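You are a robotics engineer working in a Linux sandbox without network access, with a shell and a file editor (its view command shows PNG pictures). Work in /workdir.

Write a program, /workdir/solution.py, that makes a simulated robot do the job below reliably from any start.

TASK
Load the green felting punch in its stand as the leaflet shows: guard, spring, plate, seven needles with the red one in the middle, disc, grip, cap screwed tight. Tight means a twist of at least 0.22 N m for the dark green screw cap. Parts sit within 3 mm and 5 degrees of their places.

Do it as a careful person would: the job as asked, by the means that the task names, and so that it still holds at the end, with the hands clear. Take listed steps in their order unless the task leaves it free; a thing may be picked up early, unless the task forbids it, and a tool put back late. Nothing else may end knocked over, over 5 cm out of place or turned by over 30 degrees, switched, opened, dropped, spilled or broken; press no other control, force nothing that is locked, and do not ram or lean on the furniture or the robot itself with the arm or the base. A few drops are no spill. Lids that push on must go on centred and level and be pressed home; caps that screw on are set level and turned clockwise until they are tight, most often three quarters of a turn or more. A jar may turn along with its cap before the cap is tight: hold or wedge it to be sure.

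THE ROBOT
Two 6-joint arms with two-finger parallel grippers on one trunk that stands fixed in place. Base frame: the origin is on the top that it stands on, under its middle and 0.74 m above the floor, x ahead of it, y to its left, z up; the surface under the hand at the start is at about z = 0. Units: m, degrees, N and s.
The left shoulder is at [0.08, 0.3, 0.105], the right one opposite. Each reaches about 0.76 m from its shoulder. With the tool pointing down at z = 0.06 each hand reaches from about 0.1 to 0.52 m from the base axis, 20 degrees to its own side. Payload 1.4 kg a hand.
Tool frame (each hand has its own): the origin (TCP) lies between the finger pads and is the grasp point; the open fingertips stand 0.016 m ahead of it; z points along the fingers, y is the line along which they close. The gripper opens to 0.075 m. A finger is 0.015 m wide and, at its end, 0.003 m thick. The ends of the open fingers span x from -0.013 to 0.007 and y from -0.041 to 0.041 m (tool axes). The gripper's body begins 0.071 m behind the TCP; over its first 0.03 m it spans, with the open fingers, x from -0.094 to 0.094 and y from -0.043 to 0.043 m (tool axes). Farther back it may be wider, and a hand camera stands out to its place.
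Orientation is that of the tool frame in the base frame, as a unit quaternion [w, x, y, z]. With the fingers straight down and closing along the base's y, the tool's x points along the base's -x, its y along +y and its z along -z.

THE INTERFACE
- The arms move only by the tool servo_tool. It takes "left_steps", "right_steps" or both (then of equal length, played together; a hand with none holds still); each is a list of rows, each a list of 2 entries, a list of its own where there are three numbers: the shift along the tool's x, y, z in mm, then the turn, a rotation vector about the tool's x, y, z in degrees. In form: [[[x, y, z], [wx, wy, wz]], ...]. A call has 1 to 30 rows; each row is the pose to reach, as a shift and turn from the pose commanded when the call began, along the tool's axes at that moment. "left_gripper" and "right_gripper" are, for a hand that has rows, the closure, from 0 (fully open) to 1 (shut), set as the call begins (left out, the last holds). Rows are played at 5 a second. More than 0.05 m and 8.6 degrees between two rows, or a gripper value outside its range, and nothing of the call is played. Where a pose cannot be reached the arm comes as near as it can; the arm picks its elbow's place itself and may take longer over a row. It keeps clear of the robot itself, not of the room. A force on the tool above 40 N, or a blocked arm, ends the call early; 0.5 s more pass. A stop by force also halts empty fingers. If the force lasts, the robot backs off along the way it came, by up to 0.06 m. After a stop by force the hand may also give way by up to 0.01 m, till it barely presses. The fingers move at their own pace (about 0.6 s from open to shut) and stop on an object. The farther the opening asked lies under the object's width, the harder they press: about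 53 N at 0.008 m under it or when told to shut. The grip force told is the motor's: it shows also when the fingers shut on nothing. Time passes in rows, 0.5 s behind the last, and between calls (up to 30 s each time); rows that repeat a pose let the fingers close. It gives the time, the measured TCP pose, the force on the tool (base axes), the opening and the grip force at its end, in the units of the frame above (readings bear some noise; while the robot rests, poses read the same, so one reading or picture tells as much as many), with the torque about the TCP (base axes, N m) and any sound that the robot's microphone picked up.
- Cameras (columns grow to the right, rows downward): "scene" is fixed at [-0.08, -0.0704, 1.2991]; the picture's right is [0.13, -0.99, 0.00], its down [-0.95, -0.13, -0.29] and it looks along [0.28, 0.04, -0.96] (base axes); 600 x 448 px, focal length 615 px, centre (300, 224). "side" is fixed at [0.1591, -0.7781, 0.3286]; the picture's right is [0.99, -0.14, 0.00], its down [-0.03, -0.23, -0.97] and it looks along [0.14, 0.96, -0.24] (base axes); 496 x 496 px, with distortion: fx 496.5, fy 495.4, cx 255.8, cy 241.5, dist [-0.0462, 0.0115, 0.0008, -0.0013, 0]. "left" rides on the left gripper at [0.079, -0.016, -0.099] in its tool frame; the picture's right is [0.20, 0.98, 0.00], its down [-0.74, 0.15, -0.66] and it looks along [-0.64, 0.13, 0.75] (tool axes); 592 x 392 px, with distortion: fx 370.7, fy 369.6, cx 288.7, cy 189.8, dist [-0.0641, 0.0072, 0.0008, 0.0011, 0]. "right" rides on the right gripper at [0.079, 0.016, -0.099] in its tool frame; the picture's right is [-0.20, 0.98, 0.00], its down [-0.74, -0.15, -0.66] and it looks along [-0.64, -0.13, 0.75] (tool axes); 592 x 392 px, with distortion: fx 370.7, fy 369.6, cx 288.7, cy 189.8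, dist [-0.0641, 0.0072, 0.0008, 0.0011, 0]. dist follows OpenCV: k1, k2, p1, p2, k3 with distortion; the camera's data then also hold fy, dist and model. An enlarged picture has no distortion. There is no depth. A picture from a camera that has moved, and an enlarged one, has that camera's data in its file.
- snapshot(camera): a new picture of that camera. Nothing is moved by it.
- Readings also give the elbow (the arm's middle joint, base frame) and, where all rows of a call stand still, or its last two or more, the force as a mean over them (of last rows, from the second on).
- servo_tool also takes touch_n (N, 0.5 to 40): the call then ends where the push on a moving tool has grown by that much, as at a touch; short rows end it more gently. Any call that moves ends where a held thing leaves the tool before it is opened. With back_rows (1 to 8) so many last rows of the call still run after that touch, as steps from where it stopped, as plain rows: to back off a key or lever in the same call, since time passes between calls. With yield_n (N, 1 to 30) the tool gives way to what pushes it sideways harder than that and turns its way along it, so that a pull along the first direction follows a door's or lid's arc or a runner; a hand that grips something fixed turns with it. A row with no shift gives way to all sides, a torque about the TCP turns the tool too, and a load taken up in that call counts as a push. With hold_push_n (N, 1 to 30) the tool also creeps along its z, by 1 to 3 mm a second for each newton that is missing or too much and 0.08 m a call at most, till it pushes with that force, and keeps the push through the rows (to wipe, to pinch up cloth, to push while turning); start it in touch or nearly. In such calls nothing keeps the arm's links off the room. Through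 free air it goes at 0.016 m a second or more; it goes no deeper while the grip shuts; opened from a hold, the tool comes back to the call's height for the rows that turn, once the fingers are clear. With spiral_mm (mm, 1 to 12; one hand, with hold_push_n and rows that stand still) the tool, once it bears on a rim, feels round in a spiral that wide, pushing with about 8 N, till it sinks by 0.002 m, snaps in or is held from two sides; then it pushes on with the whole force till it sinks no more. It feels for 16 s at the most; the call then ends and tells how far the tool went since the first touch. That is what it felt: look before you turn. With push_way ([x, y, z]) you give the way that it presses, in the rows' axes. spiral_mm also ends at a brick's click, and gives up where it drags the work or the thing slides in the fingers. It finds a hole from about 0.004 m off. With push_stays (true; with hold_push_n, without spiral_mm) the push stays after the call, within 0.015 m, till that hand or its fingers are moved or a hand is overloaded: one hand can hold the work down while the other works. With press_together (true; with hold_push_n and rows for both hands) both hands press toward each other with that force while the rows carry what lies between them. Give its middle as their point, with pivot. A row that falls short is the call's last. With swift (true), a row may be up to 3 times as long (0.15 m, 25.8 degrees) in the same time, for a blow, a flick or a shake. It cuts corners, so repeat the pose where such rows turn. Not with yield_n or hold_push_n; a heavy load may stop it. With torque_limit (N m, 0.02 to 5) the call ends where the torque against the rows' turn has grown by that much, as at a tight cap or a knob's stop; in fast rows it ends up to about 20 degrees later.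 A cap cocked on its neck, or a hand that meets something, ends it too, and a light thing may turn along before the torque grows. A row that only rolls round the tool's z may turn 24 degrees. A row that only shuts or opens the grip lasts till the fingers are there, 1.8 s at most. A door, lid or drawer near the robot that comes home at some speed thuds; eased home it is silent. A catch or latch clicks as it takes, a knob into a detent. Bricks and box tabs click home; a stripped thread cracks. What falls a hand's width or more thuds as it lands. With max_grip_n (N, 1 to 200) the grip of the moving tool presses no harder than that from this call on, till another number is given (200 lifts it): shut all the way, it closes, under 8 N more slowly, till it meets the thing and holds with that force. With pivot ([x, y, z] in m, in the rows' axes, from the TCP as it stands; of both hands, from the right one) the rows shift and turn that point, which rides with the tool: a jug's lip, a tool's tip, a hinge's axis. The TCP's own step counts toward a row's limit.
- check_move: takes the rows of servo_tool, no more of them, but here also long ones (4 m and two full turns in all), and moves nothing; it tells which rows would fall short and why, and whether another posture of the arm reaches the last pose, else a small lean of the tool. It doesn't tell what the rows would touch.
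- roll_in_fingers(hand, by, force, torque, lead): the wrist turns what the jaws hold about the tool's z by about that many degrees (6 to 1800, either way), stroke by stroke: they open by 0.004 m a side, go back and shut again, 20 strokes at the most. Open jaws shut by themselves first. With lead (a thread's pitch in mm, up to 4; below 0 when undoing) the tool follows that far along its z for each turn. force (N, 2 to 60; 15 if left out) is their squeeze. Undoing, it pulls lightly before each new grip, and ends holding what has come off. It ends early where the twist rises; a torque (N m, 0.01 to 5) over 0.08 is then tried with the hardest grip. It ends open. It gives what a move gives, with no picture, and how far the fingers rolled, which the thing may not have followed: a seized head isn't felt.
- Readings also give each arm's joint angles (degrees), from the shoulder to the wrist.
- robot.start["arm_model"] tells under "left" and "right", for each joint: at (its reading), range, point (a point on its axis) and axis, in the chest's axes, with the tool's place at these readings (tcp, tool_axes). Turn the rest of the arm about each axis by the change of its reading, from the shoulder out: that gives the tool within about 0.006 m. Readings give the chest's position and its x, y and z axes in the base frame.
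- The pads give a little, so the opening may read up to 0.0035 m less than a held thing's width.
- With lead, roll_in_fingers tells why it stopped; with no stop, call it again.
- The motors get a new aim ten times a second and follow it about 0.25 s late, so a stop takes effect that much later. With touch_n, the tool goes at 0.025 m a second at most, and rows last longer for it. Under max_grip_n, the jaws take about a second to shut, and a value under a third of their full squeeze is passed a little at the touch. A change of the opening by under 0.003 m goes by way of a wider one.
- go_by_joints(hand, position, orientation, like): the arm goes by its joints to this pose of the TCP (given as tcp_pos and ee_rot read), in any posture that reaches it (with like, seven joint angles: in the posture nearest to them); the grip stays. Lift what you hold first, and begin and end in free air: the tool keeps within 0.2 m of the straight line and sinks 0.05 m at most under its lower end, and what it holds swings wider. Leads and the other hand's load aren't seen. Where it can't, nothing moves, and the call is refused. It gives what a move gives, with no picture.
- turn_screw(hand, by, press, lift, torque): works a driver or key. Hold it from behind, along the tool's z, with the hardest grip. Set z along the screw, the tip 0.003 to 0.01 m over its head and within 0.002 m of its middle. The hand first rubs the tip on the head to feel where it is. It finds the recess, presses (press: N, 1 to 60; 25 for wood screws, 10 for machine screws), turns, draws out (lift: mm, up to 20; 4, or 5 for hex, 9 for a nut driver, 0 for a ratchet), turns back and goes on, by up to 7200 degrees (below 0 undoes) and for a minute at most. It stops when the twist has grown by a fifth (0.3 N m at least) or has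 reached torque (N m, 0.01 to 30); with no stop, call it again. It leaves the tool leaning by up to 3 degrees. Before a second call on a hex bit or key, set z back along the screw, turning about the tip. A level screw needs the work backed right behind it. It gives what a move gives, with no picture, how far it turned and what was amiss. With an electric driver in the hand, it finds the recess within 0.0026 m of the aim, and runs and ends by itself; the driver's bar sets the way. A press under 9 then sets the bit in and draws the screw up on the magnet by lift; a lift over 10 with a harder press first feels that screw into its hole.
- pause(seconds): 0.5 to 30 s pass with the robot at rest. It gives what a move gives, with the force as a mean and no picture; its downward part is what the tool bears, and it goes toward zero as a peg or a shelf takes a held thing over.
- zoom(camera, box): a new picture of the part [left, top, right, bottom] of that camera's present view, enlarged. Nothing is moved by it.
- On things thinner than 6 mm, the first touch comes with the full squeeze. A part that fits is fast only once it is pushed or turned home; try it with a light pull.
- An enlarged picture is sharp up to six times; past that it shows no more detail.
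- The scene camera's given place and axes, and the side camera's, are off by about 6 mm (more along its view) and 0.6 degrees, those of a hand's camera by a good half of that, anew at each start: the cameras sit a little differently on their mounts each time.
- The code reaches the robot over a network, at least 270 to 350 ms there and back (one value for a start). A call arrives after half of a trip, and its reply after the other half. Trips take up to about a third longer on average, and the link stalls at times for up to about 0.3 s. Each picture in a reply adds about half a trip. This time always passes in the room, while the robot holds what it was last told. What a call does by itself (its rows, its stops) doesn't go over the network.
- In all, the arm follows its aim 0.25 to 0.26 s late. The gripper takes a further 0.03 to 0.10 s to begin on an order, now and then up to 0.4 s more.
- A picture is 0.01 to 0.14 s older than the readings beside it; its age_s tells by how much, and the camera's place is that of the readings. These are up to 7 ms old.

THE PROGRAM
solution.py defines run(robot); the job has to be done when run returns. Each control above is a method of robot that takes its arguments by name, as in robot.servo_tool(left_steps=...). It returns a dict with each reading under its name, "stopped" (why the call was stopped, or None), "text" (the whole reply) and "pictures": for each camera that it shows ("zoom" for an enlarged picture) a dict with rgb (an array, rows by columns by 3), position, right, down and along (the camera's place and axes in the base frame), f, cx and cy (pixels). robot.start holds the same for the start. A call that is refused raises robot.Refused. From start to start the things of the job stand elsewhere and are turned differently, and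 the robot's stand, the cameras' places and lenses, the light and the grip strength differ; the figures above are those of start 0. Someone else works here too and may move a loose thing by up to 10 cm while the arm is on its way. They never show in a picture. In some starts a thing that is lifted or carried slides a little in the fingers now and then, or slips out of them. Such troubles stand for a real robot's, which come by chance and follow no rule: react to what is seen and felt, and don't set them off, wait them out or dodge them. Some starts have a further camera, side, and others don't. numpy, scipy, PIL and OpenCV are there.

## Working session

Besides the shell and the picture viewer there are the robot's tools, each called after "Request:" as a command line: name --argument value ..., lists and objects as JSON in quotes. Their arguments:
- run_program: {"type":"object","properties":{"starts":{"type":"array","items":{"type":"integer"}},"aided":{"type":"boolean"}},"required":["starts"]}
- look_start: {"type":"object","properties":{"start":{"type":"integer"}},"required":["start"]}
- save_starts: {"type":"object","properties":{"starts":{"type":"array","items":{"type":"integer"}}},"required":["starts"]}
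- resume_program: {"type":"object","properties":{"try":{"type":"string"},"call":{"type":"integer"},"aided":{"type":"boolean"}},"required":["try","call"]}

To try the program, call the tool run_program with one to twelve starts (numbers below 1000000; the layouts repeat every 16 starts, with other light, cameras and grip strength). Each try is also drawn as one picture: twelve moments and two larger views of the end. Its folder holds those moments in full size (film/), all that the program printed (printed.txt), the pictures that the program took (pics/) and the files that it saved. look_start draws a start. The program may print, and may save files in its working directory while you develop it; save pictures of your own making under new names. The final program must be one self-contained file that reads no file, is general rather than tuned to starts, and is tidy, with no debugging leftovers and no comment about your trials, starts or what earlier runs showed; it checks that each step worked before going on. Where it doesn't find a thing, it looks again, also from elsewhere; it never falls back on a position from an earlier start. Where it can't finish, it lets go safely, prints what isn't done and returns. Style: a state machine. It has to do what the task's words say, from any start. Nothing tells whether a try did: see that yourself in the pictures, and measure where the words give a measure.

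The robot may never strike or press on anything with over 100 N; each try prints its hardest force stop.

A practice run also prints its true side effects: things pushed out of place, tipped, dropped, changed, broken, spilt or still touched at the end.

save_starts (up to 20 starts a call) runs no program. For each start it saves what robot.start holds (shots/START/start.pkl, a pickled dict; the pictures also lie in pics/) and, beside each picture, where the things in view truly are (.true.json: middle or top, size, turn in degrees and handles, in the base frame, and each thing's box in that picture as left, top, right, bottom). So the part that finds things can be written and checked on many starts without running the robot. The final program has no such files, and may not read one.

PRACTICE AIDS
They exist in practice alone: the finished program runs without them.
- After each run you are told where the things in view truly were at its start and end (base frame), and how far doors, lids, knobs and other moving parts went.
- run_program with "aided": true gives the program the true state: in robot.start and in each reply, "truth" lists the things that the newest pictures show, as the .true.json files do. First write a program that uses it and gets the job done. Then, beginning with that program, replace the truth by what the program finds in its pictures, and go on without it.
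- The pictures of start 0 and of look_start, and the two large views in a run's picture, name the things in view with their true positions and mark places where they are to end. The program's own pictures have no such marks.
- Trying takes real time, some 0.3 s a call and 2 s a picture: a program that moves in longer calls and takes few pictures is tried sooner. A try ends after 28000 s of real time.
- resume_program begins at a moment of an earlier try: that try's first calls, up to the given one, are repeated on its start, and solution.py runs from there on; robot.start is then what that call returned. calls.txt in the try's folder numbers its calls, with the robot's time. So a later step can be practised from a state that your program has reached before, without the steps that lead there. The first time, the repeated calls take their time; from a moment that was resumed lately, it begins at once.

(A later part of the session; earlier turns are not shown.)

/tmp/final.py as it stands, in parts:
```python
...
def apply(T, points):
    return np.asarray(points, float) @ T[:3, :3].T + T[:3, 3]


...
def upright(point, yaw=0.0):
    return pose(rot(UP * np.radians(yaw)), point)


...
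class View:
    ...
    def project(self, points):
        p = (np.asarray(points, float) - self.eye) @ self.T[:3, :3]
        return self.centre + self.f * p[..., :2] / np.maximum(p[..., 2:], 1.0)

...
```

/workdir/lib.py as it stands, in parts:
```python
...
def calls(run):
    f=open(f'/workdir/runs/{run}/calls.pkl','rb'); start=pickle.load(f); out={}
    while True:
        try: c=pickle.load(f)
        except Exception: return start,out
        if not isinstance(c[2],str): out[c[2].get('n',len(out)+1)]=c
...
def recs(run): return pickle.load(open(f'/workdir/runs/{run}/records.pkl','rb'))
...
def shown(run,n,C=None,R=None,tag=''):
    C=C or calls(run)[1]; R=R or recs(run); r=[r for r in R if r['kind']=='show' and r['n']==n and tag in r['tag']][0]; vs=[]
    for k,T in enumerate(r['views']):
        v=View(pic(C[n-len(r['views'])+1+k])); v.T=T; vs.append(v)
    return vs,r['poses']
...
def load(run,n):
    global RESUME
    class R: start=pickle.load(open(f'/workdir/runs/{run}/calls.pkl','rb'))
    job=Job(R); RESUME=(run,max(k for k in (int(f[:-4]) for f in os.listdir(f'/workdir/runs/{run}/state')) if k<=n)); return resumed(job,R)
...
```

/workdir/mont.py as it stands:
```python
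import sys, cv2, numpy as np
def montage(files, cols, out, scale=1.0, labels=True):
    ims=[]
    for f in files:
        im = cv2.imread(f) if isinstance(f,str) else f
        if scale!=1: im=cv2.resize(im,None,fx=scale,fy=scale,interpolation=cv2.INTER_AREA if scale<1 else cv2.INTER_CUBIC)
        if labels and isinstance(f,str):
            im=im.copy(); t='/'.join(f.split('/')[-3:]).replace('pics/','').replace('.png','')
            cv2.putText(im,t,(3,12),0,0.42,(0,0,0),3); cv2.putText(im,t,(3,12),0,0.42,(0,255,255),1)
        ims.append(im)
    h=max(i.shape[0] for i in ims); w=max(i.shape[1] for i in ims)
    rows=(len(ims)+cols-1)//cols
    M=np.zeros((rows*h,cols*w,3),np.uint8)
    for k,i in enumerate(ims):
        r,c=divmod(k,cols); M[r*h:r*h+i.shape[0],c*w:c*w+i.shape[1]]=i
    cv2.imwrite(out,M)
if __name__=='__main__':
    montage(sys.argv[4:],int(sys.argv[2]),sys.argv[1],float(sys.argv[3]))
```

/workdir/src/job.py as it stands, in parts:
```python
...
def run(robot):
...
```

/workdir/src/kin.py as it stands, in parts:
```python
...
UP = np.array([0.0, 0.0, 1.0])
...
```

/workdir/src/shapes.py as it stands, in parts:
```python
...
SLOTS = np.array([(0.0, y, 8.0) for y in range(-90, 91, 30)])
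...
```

View /workdir/v/a.jpg

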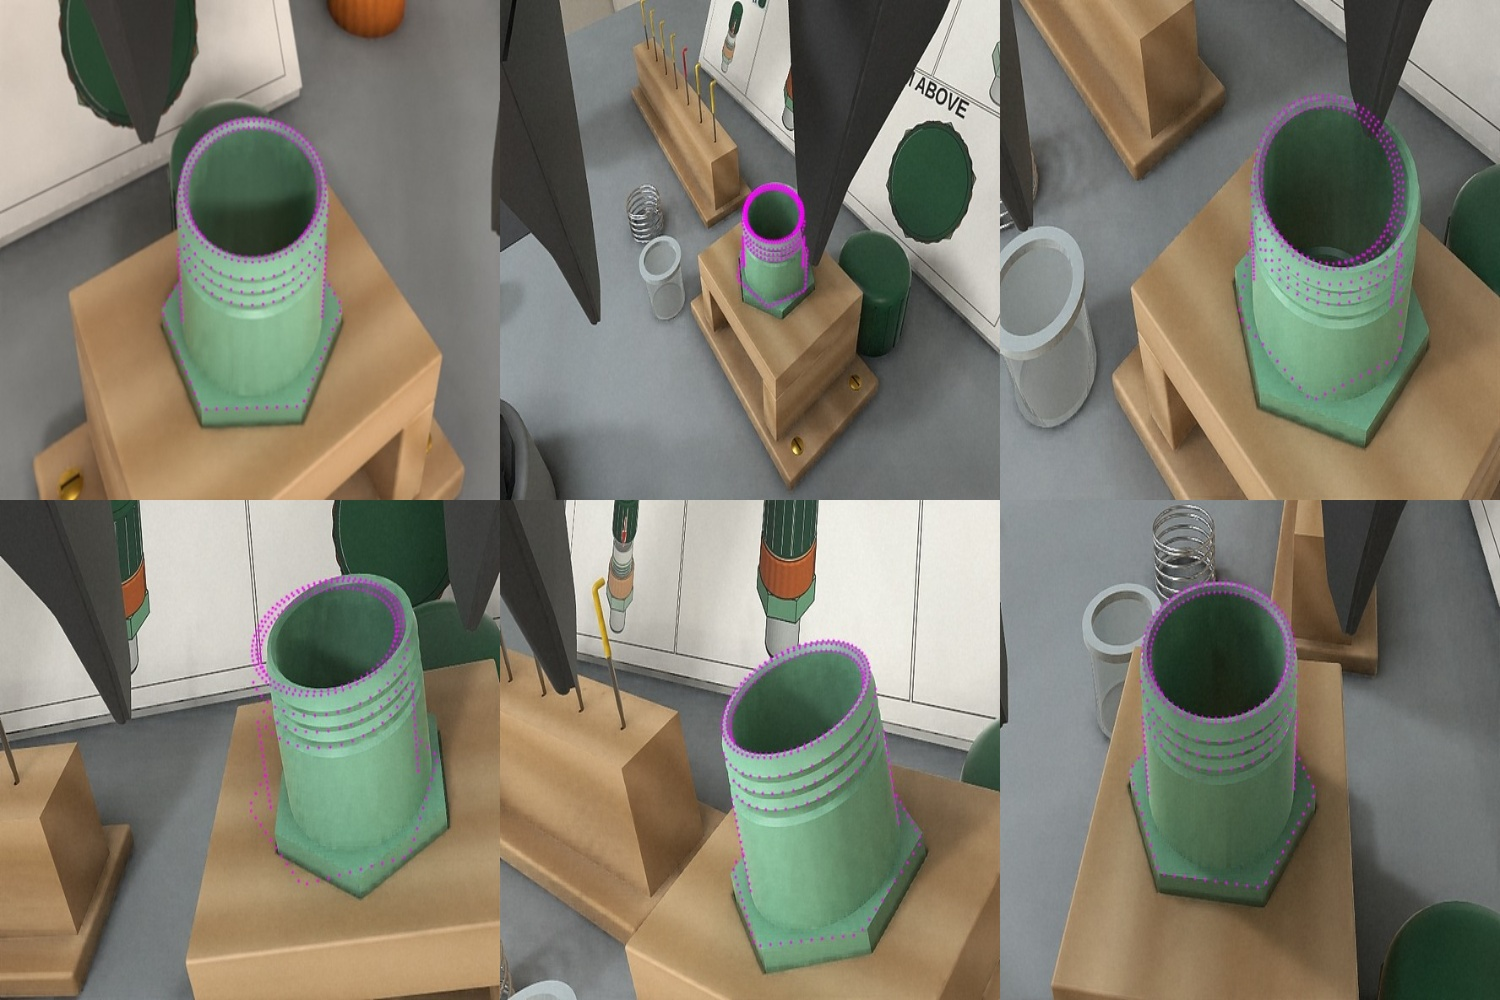

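```bash
cd /workdir && cat > an_as2.py <<'E'
from lib import *
R=pickle.load(open('AS.pkl','rb')); run=None
for r in R:
    if r['run']!=run: run=r['run']; C=calls(run)[1]
    def nd(n):
        tr=C[n][2].get('truth') or []
        rk=[t for t in tr if 'rack' in t['name']]
        ns=[t for t in tr if 'topped' in t['name']]
        if not rk or not ns: return None,None
        rk=rk[0]; T=upright(np.r_[np.array(rk['centre'][:2])*1000,0],rk['yaw']+90)
        best=min(ns,key=lambda t:np.linalg.norm(np.array(t['centre'][:2])*1000-apply(T,SLOTS[r['K']])[:2]))
        if np.linalg.norm(np.array(best['centre'][:2])*1000-apply(T,SLOTS[r['K']])[:2])>12: return None,rk
        return best,rk
    for k,n in (('a',r['n0']),('b',r['n1']),('c_',r['n'])): r[k],r[k+'r']=nd(n)
pickle.dump(R,open('AS2.pkl','wb'))
print(R[5]['a'],R[5]['ar'])
print(sum(r['a'] is not None for r in R))
E
python3 an_as2.py; cat > an_as3.py <<'E'
import pickle,numpy as np,collections
R=[r for r in pickle.load(open('AS2.pkl','rb')) if r['a'] and r['b']]
wrap=lambda a,p=360:(a+p/2)%p-p/2
for r in R:
    r['th']=wrap(r['a']['yaw']-r['h']); r['th2']=wrap(r['b']['yaw']-r['h']); r['J']=r['jam'] and r['lift'][2]>=1 and r['lift'][4]>=1
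    r['kick']=np.linalg.norm(np.array(r['br']['centre'])-r['ar']['centre'])*1000
def tab(name,f,RR=R):
    c=collections.defaultdict(lambda:[0,0])
    for r in RR: k=f(r); c[k][0]+=r['J']; c[k][1]+=1
    print(name,{k:'%d/%d'%tuple(v) for k,v in sorted(c.items())})
tab('th',lambda r:int(r['th']//10*10))
tab('|th|',lambda r:int(abs(wrap(r['th'],180))//5*5))
for b in (6,9,14): tab('|th| bite %d'%b,lambda r:int(abs(wrap(r['th'],180))//10*10),[r for r in R if r['bite']==b])
tab('tilt0',lambda r:r['a']['tilt'])
tab('w',lambda r:round(r['w'],1))
for r in R:
    if r['jam']: print(r['run'][9:],r['n'],r['J'],'K',r['K'],'bite',r['bite'],'th',round(r['th']),round(r['th2']),'m',round(r['m'],2),'roll',round(r['roll'],1),r['force'],round(r['pre'],1),round(r['w'],2),'tilt',r['a']['tilt'],r['b']['tilt'],'z',r['a']['foot_top_z'],r['b']['foot_top_z'],'kick',round(r['kick'],1),r['br']['yaw']-r['ar']['yaw'],r['br']['tilt'])
if __name__=='__main__':
  for b in (6,9,14): print(b,np.percentile([r['w'] for r in R if r['bite']==b],[5,25,50,75,95]).round(2),np.percentile([abs(wrap(r['th2'],180)) for r in R if r['bite']==b],[5,25,50,75,95]).round(1))
E
python3 an_as3.py
```

```text
{'name': 'red topped needle', 'centre': [0.352, 0.088, 0.047], 'size': [0.005, 0.002, 0.079], 'yaw': 4.0, 'tilt': 2, 'foot_top_z': [0.008, 0.087]} {'name': 'beech needle rack', 'centre': [0.343, 0.117, 0.023], 'size': [0.224, 0.052, 0.046], 'yaw': -77.0, 'tilt': 0, 'foot_top_z': [0.0, 0.046]}
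739
th {-140: '1/1', -100: '0/1', -90: '1/1', -80: '0/1', -70: '0/10', -60: '0/19', -50: '1/31', -40: '2/48', -30: '1/75', -20: '3/88', -10: '0/85', 0: '1/103', 10: '3/85', 20: '0/73', 30: '0/49', 40: '2/33', 50: '1/21', 60: '0/12', 70: '0/1', 110: '0/1', 160: '0/1'}
|th| {0: '0/106', 5: '1/82', 10: '3/85', 15: '3/89', 20: '0/76', 25: '1/72', 30: '0/56', 35: '2/41', 40: '1/32', 45: '3/33', 50: '0/19', 55: '1/21', 60: '0/8', 65: '0/15', 70: '0/2', 80: '0/1', 85: '1/1'}
|th| bite 6 {0: '0/59', 10: '0/56', 20: '0/50', 30: '0/32', 40: '0/21', 50: '1/7', 60: '0/8'}
|th| bite 9 {0: '0/64', 10: '3/62', 20: '0/48', 30: '1/36', 40: '3/21', 50: '0/14', 60: '0/8', 70: '0/1'}
|th| bite 14 {0: '1/65', 10: '3/56', 20: '1/50', 30: '1/29', 40: '1/23', 50: '0/19', 60: '0/7', 70: '0/1', 80: '1/2'}
tilt0 {0: '0/6', 1: '7/179', 2: '7/552', 4: '1/1', 7: '1/1'}
w {0.0: '0/22', 0.6: '1/52', 0.7: '3/177', 0.8: '2/172', 0.9: '2/166', 1.0: '2/75', 1.1: '3/61', 1.2: '1/6', 1.3: '0/1', 3.4: '1/2', 3.5: '0/1', 3.7: '0/2', 4.2: '1/1', 4.4: '0/1'}
107 158 True K 2 bite 14 th 20 -1 m -1.08 roll -0.1 25 13.9 1.2 tilt 2 4 z [0.008, 0.087] [0.008, 0.087] kick 0.0 0.0 0
100 287 True K 5 bite 14 th -26 -1 m -0.21 roll -0.3 200 13.8 0.8 tilt 1 4 z [0.008, 0.087] [0.008, 0.088] kick 2.2 0.0 0
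100 349 False K 6 bite 6 th -20 -3 m 1.33 roll 0.7 25 13.8 0.8 tilt 2 3 z [0.008, 0.087] [0.009, 0.089] kick 1.7 1.0 1
100 651 False K 2 bite 14 th 56 0 m 0.79 roll -0.9 25 13.8 0.8 tilt 2 2 z [0.008, 0.087] [0.008, 0.087] kick 2.8 -1.0 0
100 700 False K 3 bite 9 th -45 3 m -0.72 roll 0.1 200 13.8 0.8 tilt 2 3 z [0.008, 0.087] [0.008, 0.087] kick 1.0 0.0 1
100 984 True K 5 bite 6 th 56 72 m 0.23 roll -0.6 200 13.8 3.4 tilt 4 4 z [0.008, 0.087] [0.008, 0.087] kick 0.0 0.0 0
101 309 True K 0 bite 9 th -16 0 m -1.15 roll -0.2 25 13.9 1.0 tilt 2 2 z [0.008, 0.087] [0.008, 0.087] kick 0.0 0.0 0
101 464 True K 6 bite 9 th 42 -2 m 1.15 roll 0.8 25 3.7 0.7 tilt 2 2 z [0.008, 0.087] [0.008, 0.087] kick 1.0 0.0 0
103 238 True K 0 bite 14 th -15 1 m 0.14 roll 1.8 200 3.4 0.9 tilt 2 3 z [0.008, 0.087] [0.008, 0.087] kick 1.0 0.0 0
103 314 True K 6 bite 9 th -15 1 m -0.24 roll -0.2 200 3.7 0.9 tilt 2 0 z [0.008, 0.087] [0.008, 0.087] kick 1.0 0.0 0
103 423 True K 3 bite 9 th 15 -2 m 1.0 roll 1.3 25 3.4 0.6 tilt 1 4 z [0.008, 0.087] [0.008, 0.088] kick 0.0 0.0 0
104 158 True K 6 bite 9 th 49 1 m 0.13 roll 1.0 200 1.9 0.8 tilt 1 1 z [0.008, 0.087] [0.008, 0.087] kick 1.4 0.0 0
106 191 True K 6 bite 14 th 20 2 m 0.54 roll -0.0 25 13.6 1.1 tilt 1 2 z [0.008, 0.087] [0.008, 0.087] kick 1.4 0.0 0
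106 728 True K 6 bite 14 th -88 -88 m -1.37 roll -0.2 25 14.1 4.2 tilt 1 1 z [0.008, 0.087] [0.008, 0.087] kick 1.0 0.0 0
107 548 True K 1 bite 9 th -35 1 m 0.94 roll -0.7 200 13.9 0.7 tilt 2 2 z [0.008, 0.087] [0.009, 0.088] kick 1.4 1.0 0
92 281 True K 6 bite 14 th -48 2 m -0.91 roll -0.1 25 13.9 1.0 tilt 1 4 z [0.008, 0.087] [0.009, 0.088] kick 1.7 0.0 1
92 378 True K 3 bite 14 th 6 -2 m 0.62 roll -1.0 25 13.9 1.1 tilt 1 0 z [0.008, 0.087] [0.008, 0.087] kick 1.0 0.0 0
92 664 False K 2 bite 14 th -17 2 m -0.73 roll 0.1 25 13.9 0.8 tilt 1 4 z [0.008, 0.087] [0.01, 0.089] kick 1.4 0.0 2
96 253 True K 5 bite 14 th -37 -3 m 1.45 roll 0.9 200 13.7 1.1 tilt 2 1 z [0.008, 0.087] [0.009, 0.088] kick 0.0 0.0 0
98 618 True K 3 bite 9 th -131 -178 m 1.69 roll 1.1 200 14.1 0.7 tilt 7 6 z [0.009, 0.088] [0.009, 0.088] kick 3.2 0.0 0
6 [0.  0.7 0.7 0.8 0.9] [ 0.1  0.7  1.2  2.  27.4]
9 [0.6 0.7 0.8 0.9 0.9] [0.1 0.6 1.2 1.9 3.1]
14 [0.7 0.9 1.  1.1 1.1] [0.2 0.8 1.3 2.2 4. ]
```

```bash
cd /workdir && ls -lt exp | head -20; for f in $(ls -t exp | head -8 | tail -7); do echo "== $f"; cut -c1-220 exp/$f | head -32; done; ls runs | tail -40 | tr '\n' ' '
```

```text
total 128
-rw-r--r-- 1 agent agent 3085 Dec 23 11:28 assay2.py
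-rw-r--r-- 1 agent agent 2177 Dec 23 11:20 assay.py
-rw-r--r-- 1 agent agent 3192 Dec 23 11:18 pull.py
-rw-r--r-- 1 agent agent 1124 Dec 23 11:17 side.py
-rw-r--r-- 1 agent agent  757 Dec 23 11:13 probe.py
-rw-r--r-- 1 agent agent 2327 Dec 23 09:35 cycle2.py
-rw-r--r-- 1 agent agent  602 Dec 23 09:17 search.py
-rw-r--r-- 1 agent agent 2223 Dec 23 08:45 cycle.py
-rw-r--r-- 1 agent agent  959 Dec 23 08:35 replay.py
-rw-r--r-- 1 agent agent 2789 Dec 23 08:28 unwedge2.py
-rw-r--r-- 1 agent agent 2214 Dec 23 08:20 unwedge.py
-rw-r--r-- 1 agent agent  604 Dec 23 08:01 r95.py
-rw-r--r-- 1 agent agent 1377 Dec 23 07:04 map6.py
-rw-r--r-- 1 agent agent 3029 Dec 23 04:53 draws5.py
-rw-r--r-- 1 agent agent 2938 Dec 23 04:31 draws4.py
-rw-r--r-- 1 agent agent 2472 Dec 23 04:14 draws3.py
-rw-r--r-- 1 agent agent 2735 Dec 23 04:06 unjam.py
-rw-r--r-- 1 agent agent  119 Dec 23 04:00 alljam.py
-rw-r--r-- 1 agent agent 2176 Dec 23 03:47 draws2.py
== assay.py

RESUME=('039_start107',188); N=198
def _draw(self):
    f=open(f'/workdir/runs/{RESUME[0]}/calls.pkl','rb'); pickle.load(f); C={}
    while len(C)<N+6:
        c=pickle.load(f)
        if not isinstance(c[2],str): C[c[2]['n']]=c
    rig=self.rig; arm,other=rig.arms; rack=self.places['rack']
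    for n in range(RESUME[1]+1,N):
        if C[n][0] in('servo_tool','go_by_joints'): arm.read(C[n][2])
    rig.take_hold(arm); rig.grip(arm,14); K0=None
    for K,bite,lean,fwd,head,flip,pre,force,count in PLAN:
        hole=np.r_[SLOTS[K][:2],46]; top=apply(rack,SLOTS[K]+UP*79)
        rig.line(arm,raised(arm.tool(),35)); rig.line(arm,grasp_pose(top,-20,head,lean))
        if K!=K0:
            t=apply(rack,SLOTS[K]+UP*52); K0=K
            q=rig.vantage(other,[t],lambda b,e,d:abs(wrap(b-head-90,180))/10+abs(e-28)/12+d/60,self.blocks(),rig.bulk(arm,arm.solve(grasp_pose(top,10,head+15,lean))),extent=20)
            rig.travel(other,q,self.blocks())
        view,rack=self.standing_rack(arm,hole,55); T,_=find_needle([view],rack@upright(SLOTS[K]),40,75,span=3,swing=5)
        top=apply(T,UP*19)+UP*60; s=1; R=self.standing_rack(other,hole,70)[1]; ref=upright(apply(R,SLOTS[K]),head); self.places['rack']=rack
        def G(h): return grasp_pose(top+ref[:3,0]*fwd,bite,h,lean)
        rig.line(arm,G(head+flip),pace=4,free=False); rig.trim(arm,G(head+flip),FINGERTIP[0],.5,(1,1,9))
        def look():
            v=rig.look(other,t,26); T,_=find_needle([v],ref,42,64,span=4,swing=7); B=fit([v],RACK,R,[],shift=3,tilt=.01,spin=.01,reaches=(2,1,.5))[0]
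            show('s',[v]); return np.r_[apply(inv(ref)@T,[[0,0,0],[0,0,38],[0,0,70]])[:,0],(inv(ref)@T)[2,3],(inv(R)@B)[0,3]]
        for i in range(count):
            if flip:
                s=-s; rig.follow(arm,[arm.solve(G(h)) for h in head+flip*s*np.array([-.8,-.4,0,.4,.8,.95,1])]); rig.trim(arm,G(head+flip*s),FINGERTIP[0],.6,(1,1,9),tries=3)
            if pre: rig.grip(arm,pre)
            o=arm.opening; a=look(); rig.grip(arm,0,force); b=look(); note('C',K,bite,lean,fwd,head,flip,o,force,a,b,'d',b-a,arm.opening,DEV['last'].get('left_grasp_force')); rig.grip(arm,14)
Job.draw=_draw; Job.recover=lambda s:None
== pull.py

RESUME=('039_start107',188); K=2; N=198
KP=np.array([80,80,80,10,10,10.])
def _tr():
    tr=DEV['last'].get('truth') or []; r=[t for t in tr if 'rack' in t['name']][0]
    T=upright(np.array(r['centre'])*[1000,1000,0],r['yaw']+90); p=apply(T,SLOTS[K])
    t=min((t for t in tr if 'topped' in t['name']),key=lambda t:np.linalg.norm(np.array(t['centre'][:2])*1000-p[:2]))
    return np.r_[np.array(r['centre'])*1000,r['yaw'],r['tilt']],np.r_[t['tilt'],t['foot_top_z'][0]*1000]
def plan_press(self):
    rig, arm, rack, options = self.rig, self.arm, self.places["rack"], []
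    other = rig.other(arm)
    bulk = np.vstack([rig.bulk(arm, arm.solve(raised(arm.tool(), lift))) for lift in np.linspace(0, 50, 3)]) + [0, 0, 0, 25]
    blocks = [*self.blocks("rack"), *(Block(rack @ upright(SLOTS[k]), (0, 0), 2, NEEDLE.high) for k in self.needles)]
    for along, swerve, lean in itertools.product(np.linspace(-105, 105, 15), range(-60, 61, 10), range(20, 61, 10)):
        point, ends = np.array([0, along, RACK.high]), RACK_FOOT.half[1] * np.array([-1, 1])
        lever = max((SLOTS[K][1] - ends) / (along - ends))
        way = bearing(apply(rack, point)[:2] - other.kin.base) + swerve, lean
        postures = [other.solve(grasp_pose(apply(rack, point), -height, *way)) for height in (12, 60)]
        if lever < 4 and (room := min(rig.room(other, q, blocks, 0, bulk) for q in postures)) > 4:
            options.append((lever - min(room, 12) / 6 + abs(lean - 20) / 40, point, way))
    note("press plan", len(options), min(options, key=lambda option: option[0], default=None))
    return [option[1:] for option in sorted(options, key=lambda option: option[0])]
def _draw(self):
    f=open(f'/workdir/runs/{RESUME[0]}/calls.pkl','rb'); pickle.load(f); C={}
    while len(C)<N+6:
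        c=pickle.load(f)
        if not isinstance(c[2],str): C[c[2]['n']]=c
    rig=self.rig; arm,other=rig.arms; rack=self.places['rack']; self.arm=arm
    for n in range(RESUME[1]+1,N+1):
        if C[n][0] in('servo_tool','go_by_joints'): arm.read(C[n][2])
    rig.take_hold(arm); rig.grip(other,0)
    point,way=plan_press(self)[0]
== side.py

RESUME=('039_start107',188); K=2; N=198
def _draw(self):
    f=open(f'/workdir/runs/{RESUME[0]}/calls.pkl','rb'); pickle.load(f); C={}
    while len(C)<N+6:
        c=pickle.load(f)
        if not isinstance(c[2],str): C[c[2]['n']]=c
    rig=self.rig; arm,other=rig.arms; rack=self.places['rack']
    for n in range(RESUME[1]+1,N):
        if C[n][0] in('servo_tool','go_by_joints'): arm.read(C[n][2])
    t=apply(rack,SLOTS[K]+UP*55); h=bearing(arm.tool()[:2,1])-90
    q=rig.vantage(other,[t],lambda b,e,d:abs(wrap(b-h-90,180))/10+abs(e-28)/12+d/60,self.blocks(),rig.bulk(arm),extent=20)
    rig.travel(other,q,self.blocks()); ims=[]
    def look():
        v=rig.look(other,t,28); show('s',[v]); ims.append(v.rgb[::-1,::-1,::-1]); show('o',[rig.look(arm,t-UP*6,18)])
        note([(x['centre'],x['tilt'],x['yaw']) for x in DEV['last'].get('truth',[]) if 'red top' in x['name']])
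    look(); rig.robot.servo_tool(**C[N][1]); look()
    rig.robot.servo_tool(left_steps=[[[0,0,0],[0,0,0]]]*2,left_gripper=.6); look()
    cv2.imwrite('x.jpg',np.hstack([i[:,100:500] for i in ims]))
Job.draw=_draw; Job.recover=lambda s:None
== probe.py

def run(robot):
    f=open(f'/workdir/runs/{RUN}/calls.pkl','rb'); pickle.load(f); C={}
    while len(C)<N+6:
        c=pickle.load(f)
        if not isinstance(c[2],str): C[c[2]['n']]=c
    side=min(('left','right'),key=lambda s:robot.start[s+'_gripper_width']); ims=[]
    def look(tag):
        r=robot.zoom(camera=side,box=BOX); im=np.ascontiguousarray(r['pictures']['zoom']['rgb'][::-1,::-1,::-1][CROP]); cv2.putText(im,tag,(1,12),0,.38,(0,0,255)); ims.append(im)
    def do(k,tag):
        r=robot.servo_tool(**k); look(f"{tag} {r[side+'_gripper_width']*1000:.1f} {r[side+'_grasp_force']}")
    look('start'); STEPS(do,C,side)
    ims+=[0*ims[0]]*(-len(ims)%13); cv2.imwrite('x.jpg',np.vstack([np.hstack(ims[i:i+13]) for i in range(0,len(ims),13)]))
== cycle2.py

def _tr(K):
    tr=DEV['last'].get('truth') or []; r=[t for t in tr if 'rack' in t['name']][0]
    T=upright(np.array(r['centre'])*[1000,1000,0],r['yaw']+90); T=T if T[0,0]>0 else T@upright([0,0,0],180); p=apply(T,SLOTS[K])
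    t=min((t for t in tr if 'topped' in t['name']),key=lambda t:np.linalg.norm(np.array(t['centre'][:2])*1000-p[:2]))
    return np.r_[np.array(r['centre'])*1000,r['yaw'],r['tilt']],np.r_[t['yaw'],t['tilt'],t['foot_top_z'][0]*1000,np.array(t['centre'][:2])*1000-p[:2]]
def _draw(self):
    part, rig = self.part, self.rig; t0=time.time(); count=collections.Counter(); conds=itertools.cycle(CONDS)
    for K in (2,3,4,5,6,1,0):
        slot=SLOTS[K]; hole=np.r_[slot[:2],46]; rack=self.places['rack']; self.tried.clear()
        way = self.approach(part, apply(rack,slot+UP*79), NEEDLE_LIFT, self.blocks("rack"), bearing(rack[:2, 0])); arm = self.arm
        view, rack = self.standing_rack(arm, hole, 55); top=apply(rack,slot+UP*79)
        mid=way[0]+np.clip(wrap(bearing(rack[:2,0])-way[0],180),-10,10); s=1
        rig.line(arm,grasp_pose(top,-5,mid+15,way[1]),pace=6); jam=False
        while not jam:
            if sum(count.values())>=LIMIT: note('COUNT',count); rig.line(arm,raised(arm.tool(),40)); return None
            cond=bite,force,flip,op=next(conds); G=grasp_pose(top,bite,mid+15*s,way[1]); os_=[]; pre=[]
            rig.line(arm,G,pace=4,free=False); rig.trim(arm,G,FINGERTIP[0],.8,(1.5,1.5,9),tries=2)
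            for i in range(10):
                if flip:
                    s=-s; path=[arm.solve(grasp_pose(top,bite,h,way[1])) for h in mid+15*s*np.array([-.8,-.4,0,.4,.8,.95,1,1])]
                    rig.play(arm,[arm.q]*2+arm.lead(path)[0],**{arm.side+'_gripper':1-14/75},max_grip_n=200)
                if op<14: rig.grip(arm,op); pre.append(arm.opening)
                rig.grip(arm,0,force); os_.append(arm.opening); count[cond]+=1
            T0=arm.tool(); rig.line(arm,raised(T0,7),pace=4); rig.look(arm,apply(rack,hole),55); r,n=_tr(K)
            jam=r[2]>23.5 or r[4]>0; note('BLOCK',K,cond,'JAM' if jam else '',r,n,np.array(os_),np.array(pre))
            rig.line(arm,T0,pace=4,free=False); rig.grip(arm,14)
        note('COUNT',count); rig.line(arm,raised(arm.tool(),40))
Job.draw=_draw; Job.recover=lambda s:None
Job.part=property(lambda s:PARTS['red needle'])
== search.py

_survey=Job.survey
def _sv(self):
    r=_survey(self); DEV['scene']=dict(self.places); self.places={k:v for k,v in self.places.items() if k in KEEP}
    return "calibrate" if "barrel" in self.places else "search"
Job.survey=_sv
_spot=Job.spot
def _sp(self,*a):
    if 'scene' in DEV:
        keep=self.places; self.places=dict(keep); _spot(self,*a)
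        note('SPOT',{k:np.round((T-DEV['scene'].get(k,np.eye(4)))[:2,3]) for k,T in self.places.items() if k not in keep}); self.places=keep
    else: _spot(self,*a)
Job.spot=_sp
KEEP=('leaflet','barrel')
def STOP(job): return job.state in('recover',)
== cycle.py

def _tr(K):
    tr=DEV['last'].get('truth') or []; r=[t for t in tr if 'rack' in t['name']][0]
    T=upright(np.array(r['centre'])*[1000,1000,0],r['yaw']+90); T=T if T[0,0]>0 else T@upright([0,0,0],180); p=apply(T,SLOTS[K])
    t=min((t for t in tr if 'topped' in t['name']),key=lambda t:np.linalg.norm(np.array(t['centre'][:2])*1000-p[:2]))
    return np.r_[np.array(r['centre'])*1000,r['yaw'],r['tilt']],np.r_[t['yaw'],t['tilt'],t['foot_top_z'][0]*1000,np.array(t['centre'][:2])*1000-p[:2]]
def _draw(self):
    part, rig = self.part, self.rig; t0=time.time(); count=collections.Counter(); conds=itertools.cycle(CONDS)
    for K in (2,3,4,5,6,1,0):
        slot=SLOTS[K]; hole=np.r_[slot[:2],46]; rack=self.places['rack']; self.tried.clear()
        way = self.approach(part, apply(rack,slot+UP*79), NEEDLE_LIFT, self.blocks("rack"), bearing(rack[:2, 0])); arm = self.arm
        view, rack = self.standing_rack(arm, hole, 55); top=apply(rack,slot+UP*79)
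        mid=way[0]+np.clip(wrap(bearing(rack[:2,0])-way[0],180),-10,10); s=1
        rig.line(arm,grasp_pose(top,-5,mid+15,way[1]),pace=6); jam=False
        while not jam:
            if time.time()-t0>LIMIT: note('COUNT',count); rig.line(arm,raised(arm.tool(),40)); return None
            cond=bite,force,flip,op=next(conds); G=grasp_pose(top,bite,mid+15*s,way[1]); os_=[]
            rig.line(arm,G,pace=4,free=False); rig.trim(arm,G,FINGERTIP[0],.8,(1.5,1.5,9),tries=2)
            for i in range(6):
                if flip:
                    s=-s; path=[arm.solve(grasp_pose(top,bite,h,way[1])) for h in mid+15*s*np.array([-.8,-.4,0,.4,.8,.95,1,1])]
                    rig.play(arm,[arm.q]*3+arm.lead(path)[0],**{arm.side+'_gripper':1-14/75},max_grip_n=200)
                elif i: rig.grip(arm,op)
                rig.grip(arm,0,force); os_.append(arm.opening); count[cond]+=1
            T0=arm.tool(); rig.line(arm,raised(T0,7),pace=4); rig.look(arm,apply(rack,hole),55); r,n=_tr(K)
            jam=r[2]>23.5 or r[4]>0; note('BLOCK',K,cond,'JAM' if jam else '',r,n,np.array(os_))
            rig.line(arm,T0,pace=4,free=False); rig.grip(arm,14)
        note('COUNT',count); rig.line(arm,raised(arm.tool(),40))
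Job.draw=_draw; Job.recover=lambda s:None
037_start44 037_start50 037_start95 038_start102 038_start44 038_start50 038_start95 039_start100 039_start101 039_start103 039_start104 039_start105 039_start106 039_start107 039_start93 039_start96 039_start97 039_start98 039_start99 040_start107 041_start107 042_start107 043_start107 044_start107 045_start107 046_start107 047_start107 048_start107 049_start100 049_start101 049_start102 049_start103 049_start104 049_start105 049_start106 049_start107 049_start92 049_start96 049_start97 049_start98 
```

```bash
cd /workdir && cut -c1-260 exp/unwedge2.py; tail -14 exp/unwedge.py | cut -c1-260; for r in 028 029 030 031 032 033 034; do for d in runs/${r}_*; do echo $d $(wc -l < $d/notes.txt); done; done; cat src/shapes.py | sed -n 55,102p
```

```text
RESUME=('027_start95',396); K=4
def _tr():
    tr=DEV['last'].get('truth') or []; r=[t for t in tr if 'rack' in t['name']][0]
    T=upright(np.array(r['centre'])*[1000,1000,0],r['yaw']+90); p=apply(T,SLOTS[K])
    t=min((t for t in tr if 'topped' in t['name']),key=lambda t:np.linalg.norm(np.array(t['centre'][:2])*1000-p[:2]))
    return np.r_[np.array(r['centre'])*1000,r['yaw'],r['tilt']],np.r_[t['yaw'],t['tilt'],t['foot_top_z'][0]*1000]
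def _draw(self):
    part, rack, rig = self.part, self.places["rack"], self.rig
    slot=SLOTS[K]; hole=np.r_[slot[:2],46]
    way = self.approach(part, apply(rack,slot+UP*79), NEEDLE_LIFT, self.blocks("rack"), bearing(rack[:2, 0])); arm = self.arm
    del self.needles[K]
    def go(tag,bite,roll=0,off=0):
        rack=self.places['rack']; way=(round(bearing(rack[:2,0]))-10,25); rig.grip(arm,16)
        rig.line(arm,raised(arm.tool(),max(0,115-arm.tool()[2,3])+.1)); rig.line(arm,grasp_pose(apply(rack,slot+UP*79),-20,*way))
        view, rack = self.standing_rack(arm, hole, 55)
        T,_=find_needle([view], rack @ upright(slot), 40, 75, span=4, swing=5); show('h '+tag,[rig.look(arm,apply(rack,hole),10)])
        note('BEFORE',tag,apply(inv(rack)@T,UP*38)-hole,np.degrees((inv(rack)@T)[1,2]),*_tr())
        top=apply(T,UP*45)+UP*34; f=np.r_[np.cos(np.radians(way[0])),np.sin(np.radians(way[0])),0]; l=np.cross(UP,f)
        G=moved(grasp_pose(top,bite,*way),np.r_[l*off,f*np.radians(roll)],top-UP*bite/2)
        rig.line(arm,raised(G,bite+5),pace=6); rig.line(arm,G,pace=4,free=False); rig.trim(arm,G,FINGERTIP[0],.8,(1.5,1.5,9),tries=4); return G,f,l,top
    def test(tag):
        go('test '+tag,9); rig.grip(arm,0,25); T0=arm.tool(); r0=_tr()[0]; rig.line(arm,raised(T0,9),pace=3); r,n=_tr(); jam=r[2]-r0[2]>.9
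        note('TEST',tag,'JAM' if jam else 'FREE',r-r0,n); rig.line(arm,T0,pace=3,free=False); rig.grip(arm,16)
        if not jam: raise Trouble('free')
    KP=np.array([80,80,80,10,10,10.])
    for down,side,ang in PLAN:
        tag=f'{down} {side} {ang}'; G,f,l,top=go(tag,12); rig.grip(arm,0,200); note('shut',*_tr(),arm.opening,arm.force)
        q0=arm.q.copy(); J=arm.kin.jacobian(q0,top-UP*6-arm.errors[6:9])[:3]/1000; T0=arm.tool()
        d=self.places['rack'][:3,:3]@np.r_[np.cos(np.radians(ang)),np.sin(np.radians(ang)),0]
        def cmd(F): return q0+np.degrees(J.T@F/KP)
        Fs=[0*UP,-UP*down/2,-UP*down+d*side,-UP*down/2+d*side/2,-UP*down+d*side,0*UP]
        for A,B in zip(Fs,Fs[1:]):
            rig.play(arm,[cmd(F) for F in np.linspace(A,B,5)[1:]]); show('p '+tag,[rig.look(arm,top-UP*40,30)]); note('  F',B,arm.force,(arm.tool()-T0)[:3,3],arm.q-q0,*_tr())
        rig.grip(arm,16); test(tag)
Job.draw=_draw; Job.recover=lambda s:None
PLAN=[(6,2,-35),(10,3,-35),(15,4.5,-35),(15,5,-80),(15,4,0)]
        view, rack = self.standing_rack(arm, hole, 55)
        T,_=find_needle([view], rack @ upright(slot), 40, 75, span=4, swing=5); show('h '+tag,[rig.look(arm,apply(rack,hole),10)])
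        note('BEFORE',tag,apply(inv(rack)@T,UP*38)-hole,np.degrees((inv(rack)@T)[1,2]),*_tr())
        top=apply(T,UP*45)+UP*34; f=np.r_[np.cos(np.radians(way[0])),np.sin(np.radians(way[0])),0]; l=np.cross(UP,f)
        G=moved(grasp_pose(top,bite,*way),np.r_[l*off,f*np.radians(roll)],top-UP*bite/2)
        rig.line(arm,raised(G,bite+5),pace=6); rig.line(arm,G,pace=4,free=False); rig.trim(arm,G,FINGERTIP[0],.8,(1.5,1.5,9),tries=4); return G,f,l,top
    def test(tag):
        go('test '+tag,9); rig.grip(arm,0,25); T0=arm.tool(); r0=_tr()[0]; rig.line(arm,raised(T0,9),pace=3); r,n=_tr(); jam=r[2]-r0[2]>.9
        note('TEST',tag,'JAM' if jam else 'FREE',r-r0,n); rig.line(arm,T0,pace=3,free=False); rig.grip(arm,16)
        if not jam: raise Trouble('free')
    for bite,roll,off in PLAN:
        tag=f'{bite} {roll} {off}'; go(tag,bite,roll,off); rig.grip(arm,0,200); note('shut',*_tr(),arm.opening,arm.force); test(tag)
Job.draw=_draw; Job.recover=lambda s:None
PLAN=[(28,0,-3),(28,0,-5),(20,4,0),(20,-4,0),(28,-4,-4),(28,4,-4),(20,7,0),(20,-7,0)]
runs/028_start95 16
runs/029_start95 21
runs/030_start95 52
runs/031_start95 58
runs/032_start95 59
runs/033_start95 4
runs/034_start95 2

NEEDLE = Wire(*line((0, 0, 0), (0, 0, 79), 40), needle_radius(np.linspace(1, 78, 40)))


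def trace_needle(view, T, heights, span, swing):
    """The plane through the camera that holds the needle seen near T, and how clearly it shows.

    Its stretch between the heights is sought span mm aside at the upper end, turned by up to swing degrees.
    """
    step = 0.1
    axis = apply(T, np.outer(heights, UP))
    side = unit(np.cross(T[:3, 2], axis[-1] - view.eye))
    slopes = np.outer(np.tan(np.radians(np.arange(-swing, swing + 0.1, 0.2))), heights[-1] - heights)
    half = int((span + slopes.max() + 2) / step)
    pixels = view.project(axis[:, None] + side * step * np.arange(-half, half + 1)[:, None])
    strip = view.sample(pixels)
    slope = np.sqrt((np.gradient(strip, step, axis=1) ** 2).mean(2)) * view.shows(pixels)
    edge = slope / (slope + 25)
    ridge = np.array([np.sqrt(np.roll(row, k) * np.roll(row, -k))
                      for row, k in zip(edge, np.round(needle_radius(heights) / step).astype(int))])
    trials = slopes[:, None] + np.arange(-span, span + step / 2, step)[:, None]
    cells = np.arange(len(heights)), half + np.round(trials / step).astype(int)
    painted = np.clip(warmth(strip), 0, 0.6) * (heights > PAINT)[:, None]
    best = np.unravel_index((ridge + painted)[cells].sum(2).argmax(), trials.shape[:2])
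    ends = (axis + side * trials[best][:, None])[[0, -1]] - view.eye
    return unit(np.cross(*ends)), float(ridge[cells][best].mean())


def needle_colours(view, T, heights):
    """The colours along the side of a needle that faces the camera."""
    near = unit(apply(inv(T), view.eye) * [1, 1, 0])
    return view.sample(view.project(apply(T, np.outer(heights, UP) + near)))


def find_needle(views, T, low, high, span=5.0, swing=12.0):
    """The pose of a needle near T whose stretch from low to high is in sight, and its support in each view."""
    planes, support = zip(*(trace_needle(view, T, np.arange(low, high), span, swing) for view in views))
    planes, ends = np.array(planes), apply(T, [[0, 0, 0], [0, 0, high]])
    for end in ends:
        aside = [plane @ (view.eye - end) for plane, view in zip(planes, views)]
        end += T[:3, :2] @ np.linalg.lstsq(planes @ T[:3, :2], aside, rcond=0.1)[0]
    T = pose(rot(np.cross(T[:3, 2], unit(ends[1] - ends[0]))) @ T[:3, :3], ends[0])
    heights = np.arange(PAINT - 22, high + 2, 0.25)
    paint = np.mean([np.clip(warmth(needle_colours(view, T, heights)), 0, 0.6) for view in views], 0)
    rise = np.correlate(paint, np.r_[-np.ones(12), 0, np.ones(12)] / 12, "valid")
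    if rise.max() < 0.08:
        return T, [0.0] * len(views)
    return T @ upright(UP * (heights[12 + rise.argmax()] - PAINT)), list(support)
```

```bash
cd /workdir && for d in runs/03[5-8]_*; do echo $d; grep -h "COUNT" $d/notes.txt | tail -1 | cut -c1-250; grep -h "JAM" $d/notes.txt | cut -c1-250; done; cat > an_as4.py <<'E'
from an_as3 import *
print()
for b in (6,9,14):
    x=[abs(wrap(r['c_']['yaw']-r['h'],180)) for r in R if r['bite']==b and r['c_'] and r['w']>.3]
    print('after release',b,len(x),np.percentile(x,[25,50,75,90,95,99]).round(1))
tab('miss by run',lambda r:(r['run'][9:],bool(r['w']<.3)),[r for r in R if r['bite']==6])
for b in (6,9,14):
  for lo,hi in ((0,5),(5,10),(10,20),(20,35),(35,90)):
    x=np.array([[r['kick']>1.2,r['b']['foot_top_z'][0]>.0085,r['br']['tilt']>0,r['J']] for r in R if r['bite']==b and lo<=abs(wrap(r['th'],180))<hi]); print(b,lo,hi,len(x),x.mean(0).round(2))
E
python3 an_as4.py | tail -19
```

```text
runs/035_start102
[931] COUNT Counter({(9, 25, 1, 14): 78, (9, 25, 0, 14): 78, (15, 25, 1, 14): 78})
[784] BLOCK 2 (9, 25, 1, 14) JAM [255. 194.  27. -95.   1.] [-6.    1.   12.    0.61 -1.11] [0.9 0.7 0.7 0.9 0.7 0.9]
runs/036_start86
runs/036_start88
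runs/036_start93
runs/037_start102
runs/037_start33
runs/037_start34
runs/037_start35
runs/037_start38
runs/037_start44
runs/037_start50
runs/037_start95
runs/038_start102
[553] COUNT Counter({(14, 25, 1, 3): 130})
[435] BLOCK 2 (14, 25, 1, 3) JAM [254. 195.  24. -96.   1.] [-6.    0.   10.    4.14 -1.16] [0.9 0.9 0.9 0.9 0.9 0.9 0.9 0.9 1.  1. ] [3.6 2.2 3.6 2.2 3.6 3.7 3.7 3.2 3.9 3.9]
runs/038_start44
[545] COUNT Counter({(14, 25, 1, 3): 130})
runs/038_start50
[542] COUNT Counter({(14, 25, 1, 3): 130})
runs/038_start95
[548] COUNT Counter({(14, 25, 1, 3): 130})
after release 6 215 [ 0.3  0.8  1.2  1.8  2.2 55.6]
after release 9 254 [ 0.3  0.7  1.2  1.8  2.1 34.7]
after release 14 248 [ 0.4  0.9  1.4  2.1  2.6 16.1]
miss by run {('100', False): '1/28', ('100', True): '0/3', ('101', False): '0/22', ('103', False): '0/19', ('104', False): '0/14', ('105', False): '0/21', ('106', False): '0/20', ('106', True): '0/13', ('107', False): '0/28', ('92', False): '0/17', ('96', False): '0/12', ('96', True): '0/1', ('97', False): '0/18', ('98', False): '0/16', ('98', True): '0/1'}
6 0 5 35 [0. 0. 0. 0.]
6 5 10 24 [0.08 0.04 0.   0.  ]
6 10 20 56 [0.05 0.11 0.02 0.  ]
6 20 35 70 [0.03 0.17 0.   0.  ]
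6 35 90 48 [0.02 0.02 0.   0.02]
9 0 5 36 [0.06 0.   0.   0.  ]
9 5 10 28 [0. 0. 0. 0.]
9 10 20 62 [0.06 0.11 0.   0.05]
9 20 35 69 [0.09 0.1  0.   0.  ]
9 35 90 59 [0.1  0.14 0.02 0.07]
14 0 5 35 [0.03 0.   0.   0.  ]
14 5 10 30 [0.03 0.   0.   0.03]
14 10 20 56 [0.11 0.09 0.04 0.05]
14 20 35 65 [0.06 0.03 0.   0.02]
14 35 90 66 [0.17 0.03 0.02 0.05]
```

```bash
cd /workdir && cat > an_as5.py <<'E'
from lib import *
R=pickle.load(open('AS2.pkl','rb')); run=None; ims=[]
for r in R:
    if not (r['jam'] and r['lift'][2]>=1 and r['lift'][4]>=1): continue
    if r['run']!=run: run=r['run']; C=calls(run)[1]; RR=recs(run)
    row=[]
    for n in (r['n0'],r['n1'],r['n']):
        v=shown(run,n,C,RR)[0][0]; u=v.project(r['c']+UP*38); s=np.linalg.norm(v.project(r['c']+UP*38+v.T[:3,0])-u)
        im=cv2.getRectSubPix(np.ascontiguousarray(v.rgb[:,:,::-1]),(int(s*11),int(s*18)),tuple(map(float,u))); row.append(cv2.resize(im,(120,196),interpolation=cv2.INTER_CUBIC)[::-1,::-1])
    im=np.ascontiguousarray(np.pad(np.hstack(row),((0,4),(0,8),(0,0)))); cv2.putText(im,f"{run[9:]} {r['n']} off{r['off']:.0f} m{r['m']:.1f} th{wrap(r['a']['yaw']-r['h']):.0f}",(2,188),0,.45,(0,0,0)); ims.append(im)
montage(ims,4,'v/a.jpg')
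E
python3 an_as5.py
```

```text
(no output)
```

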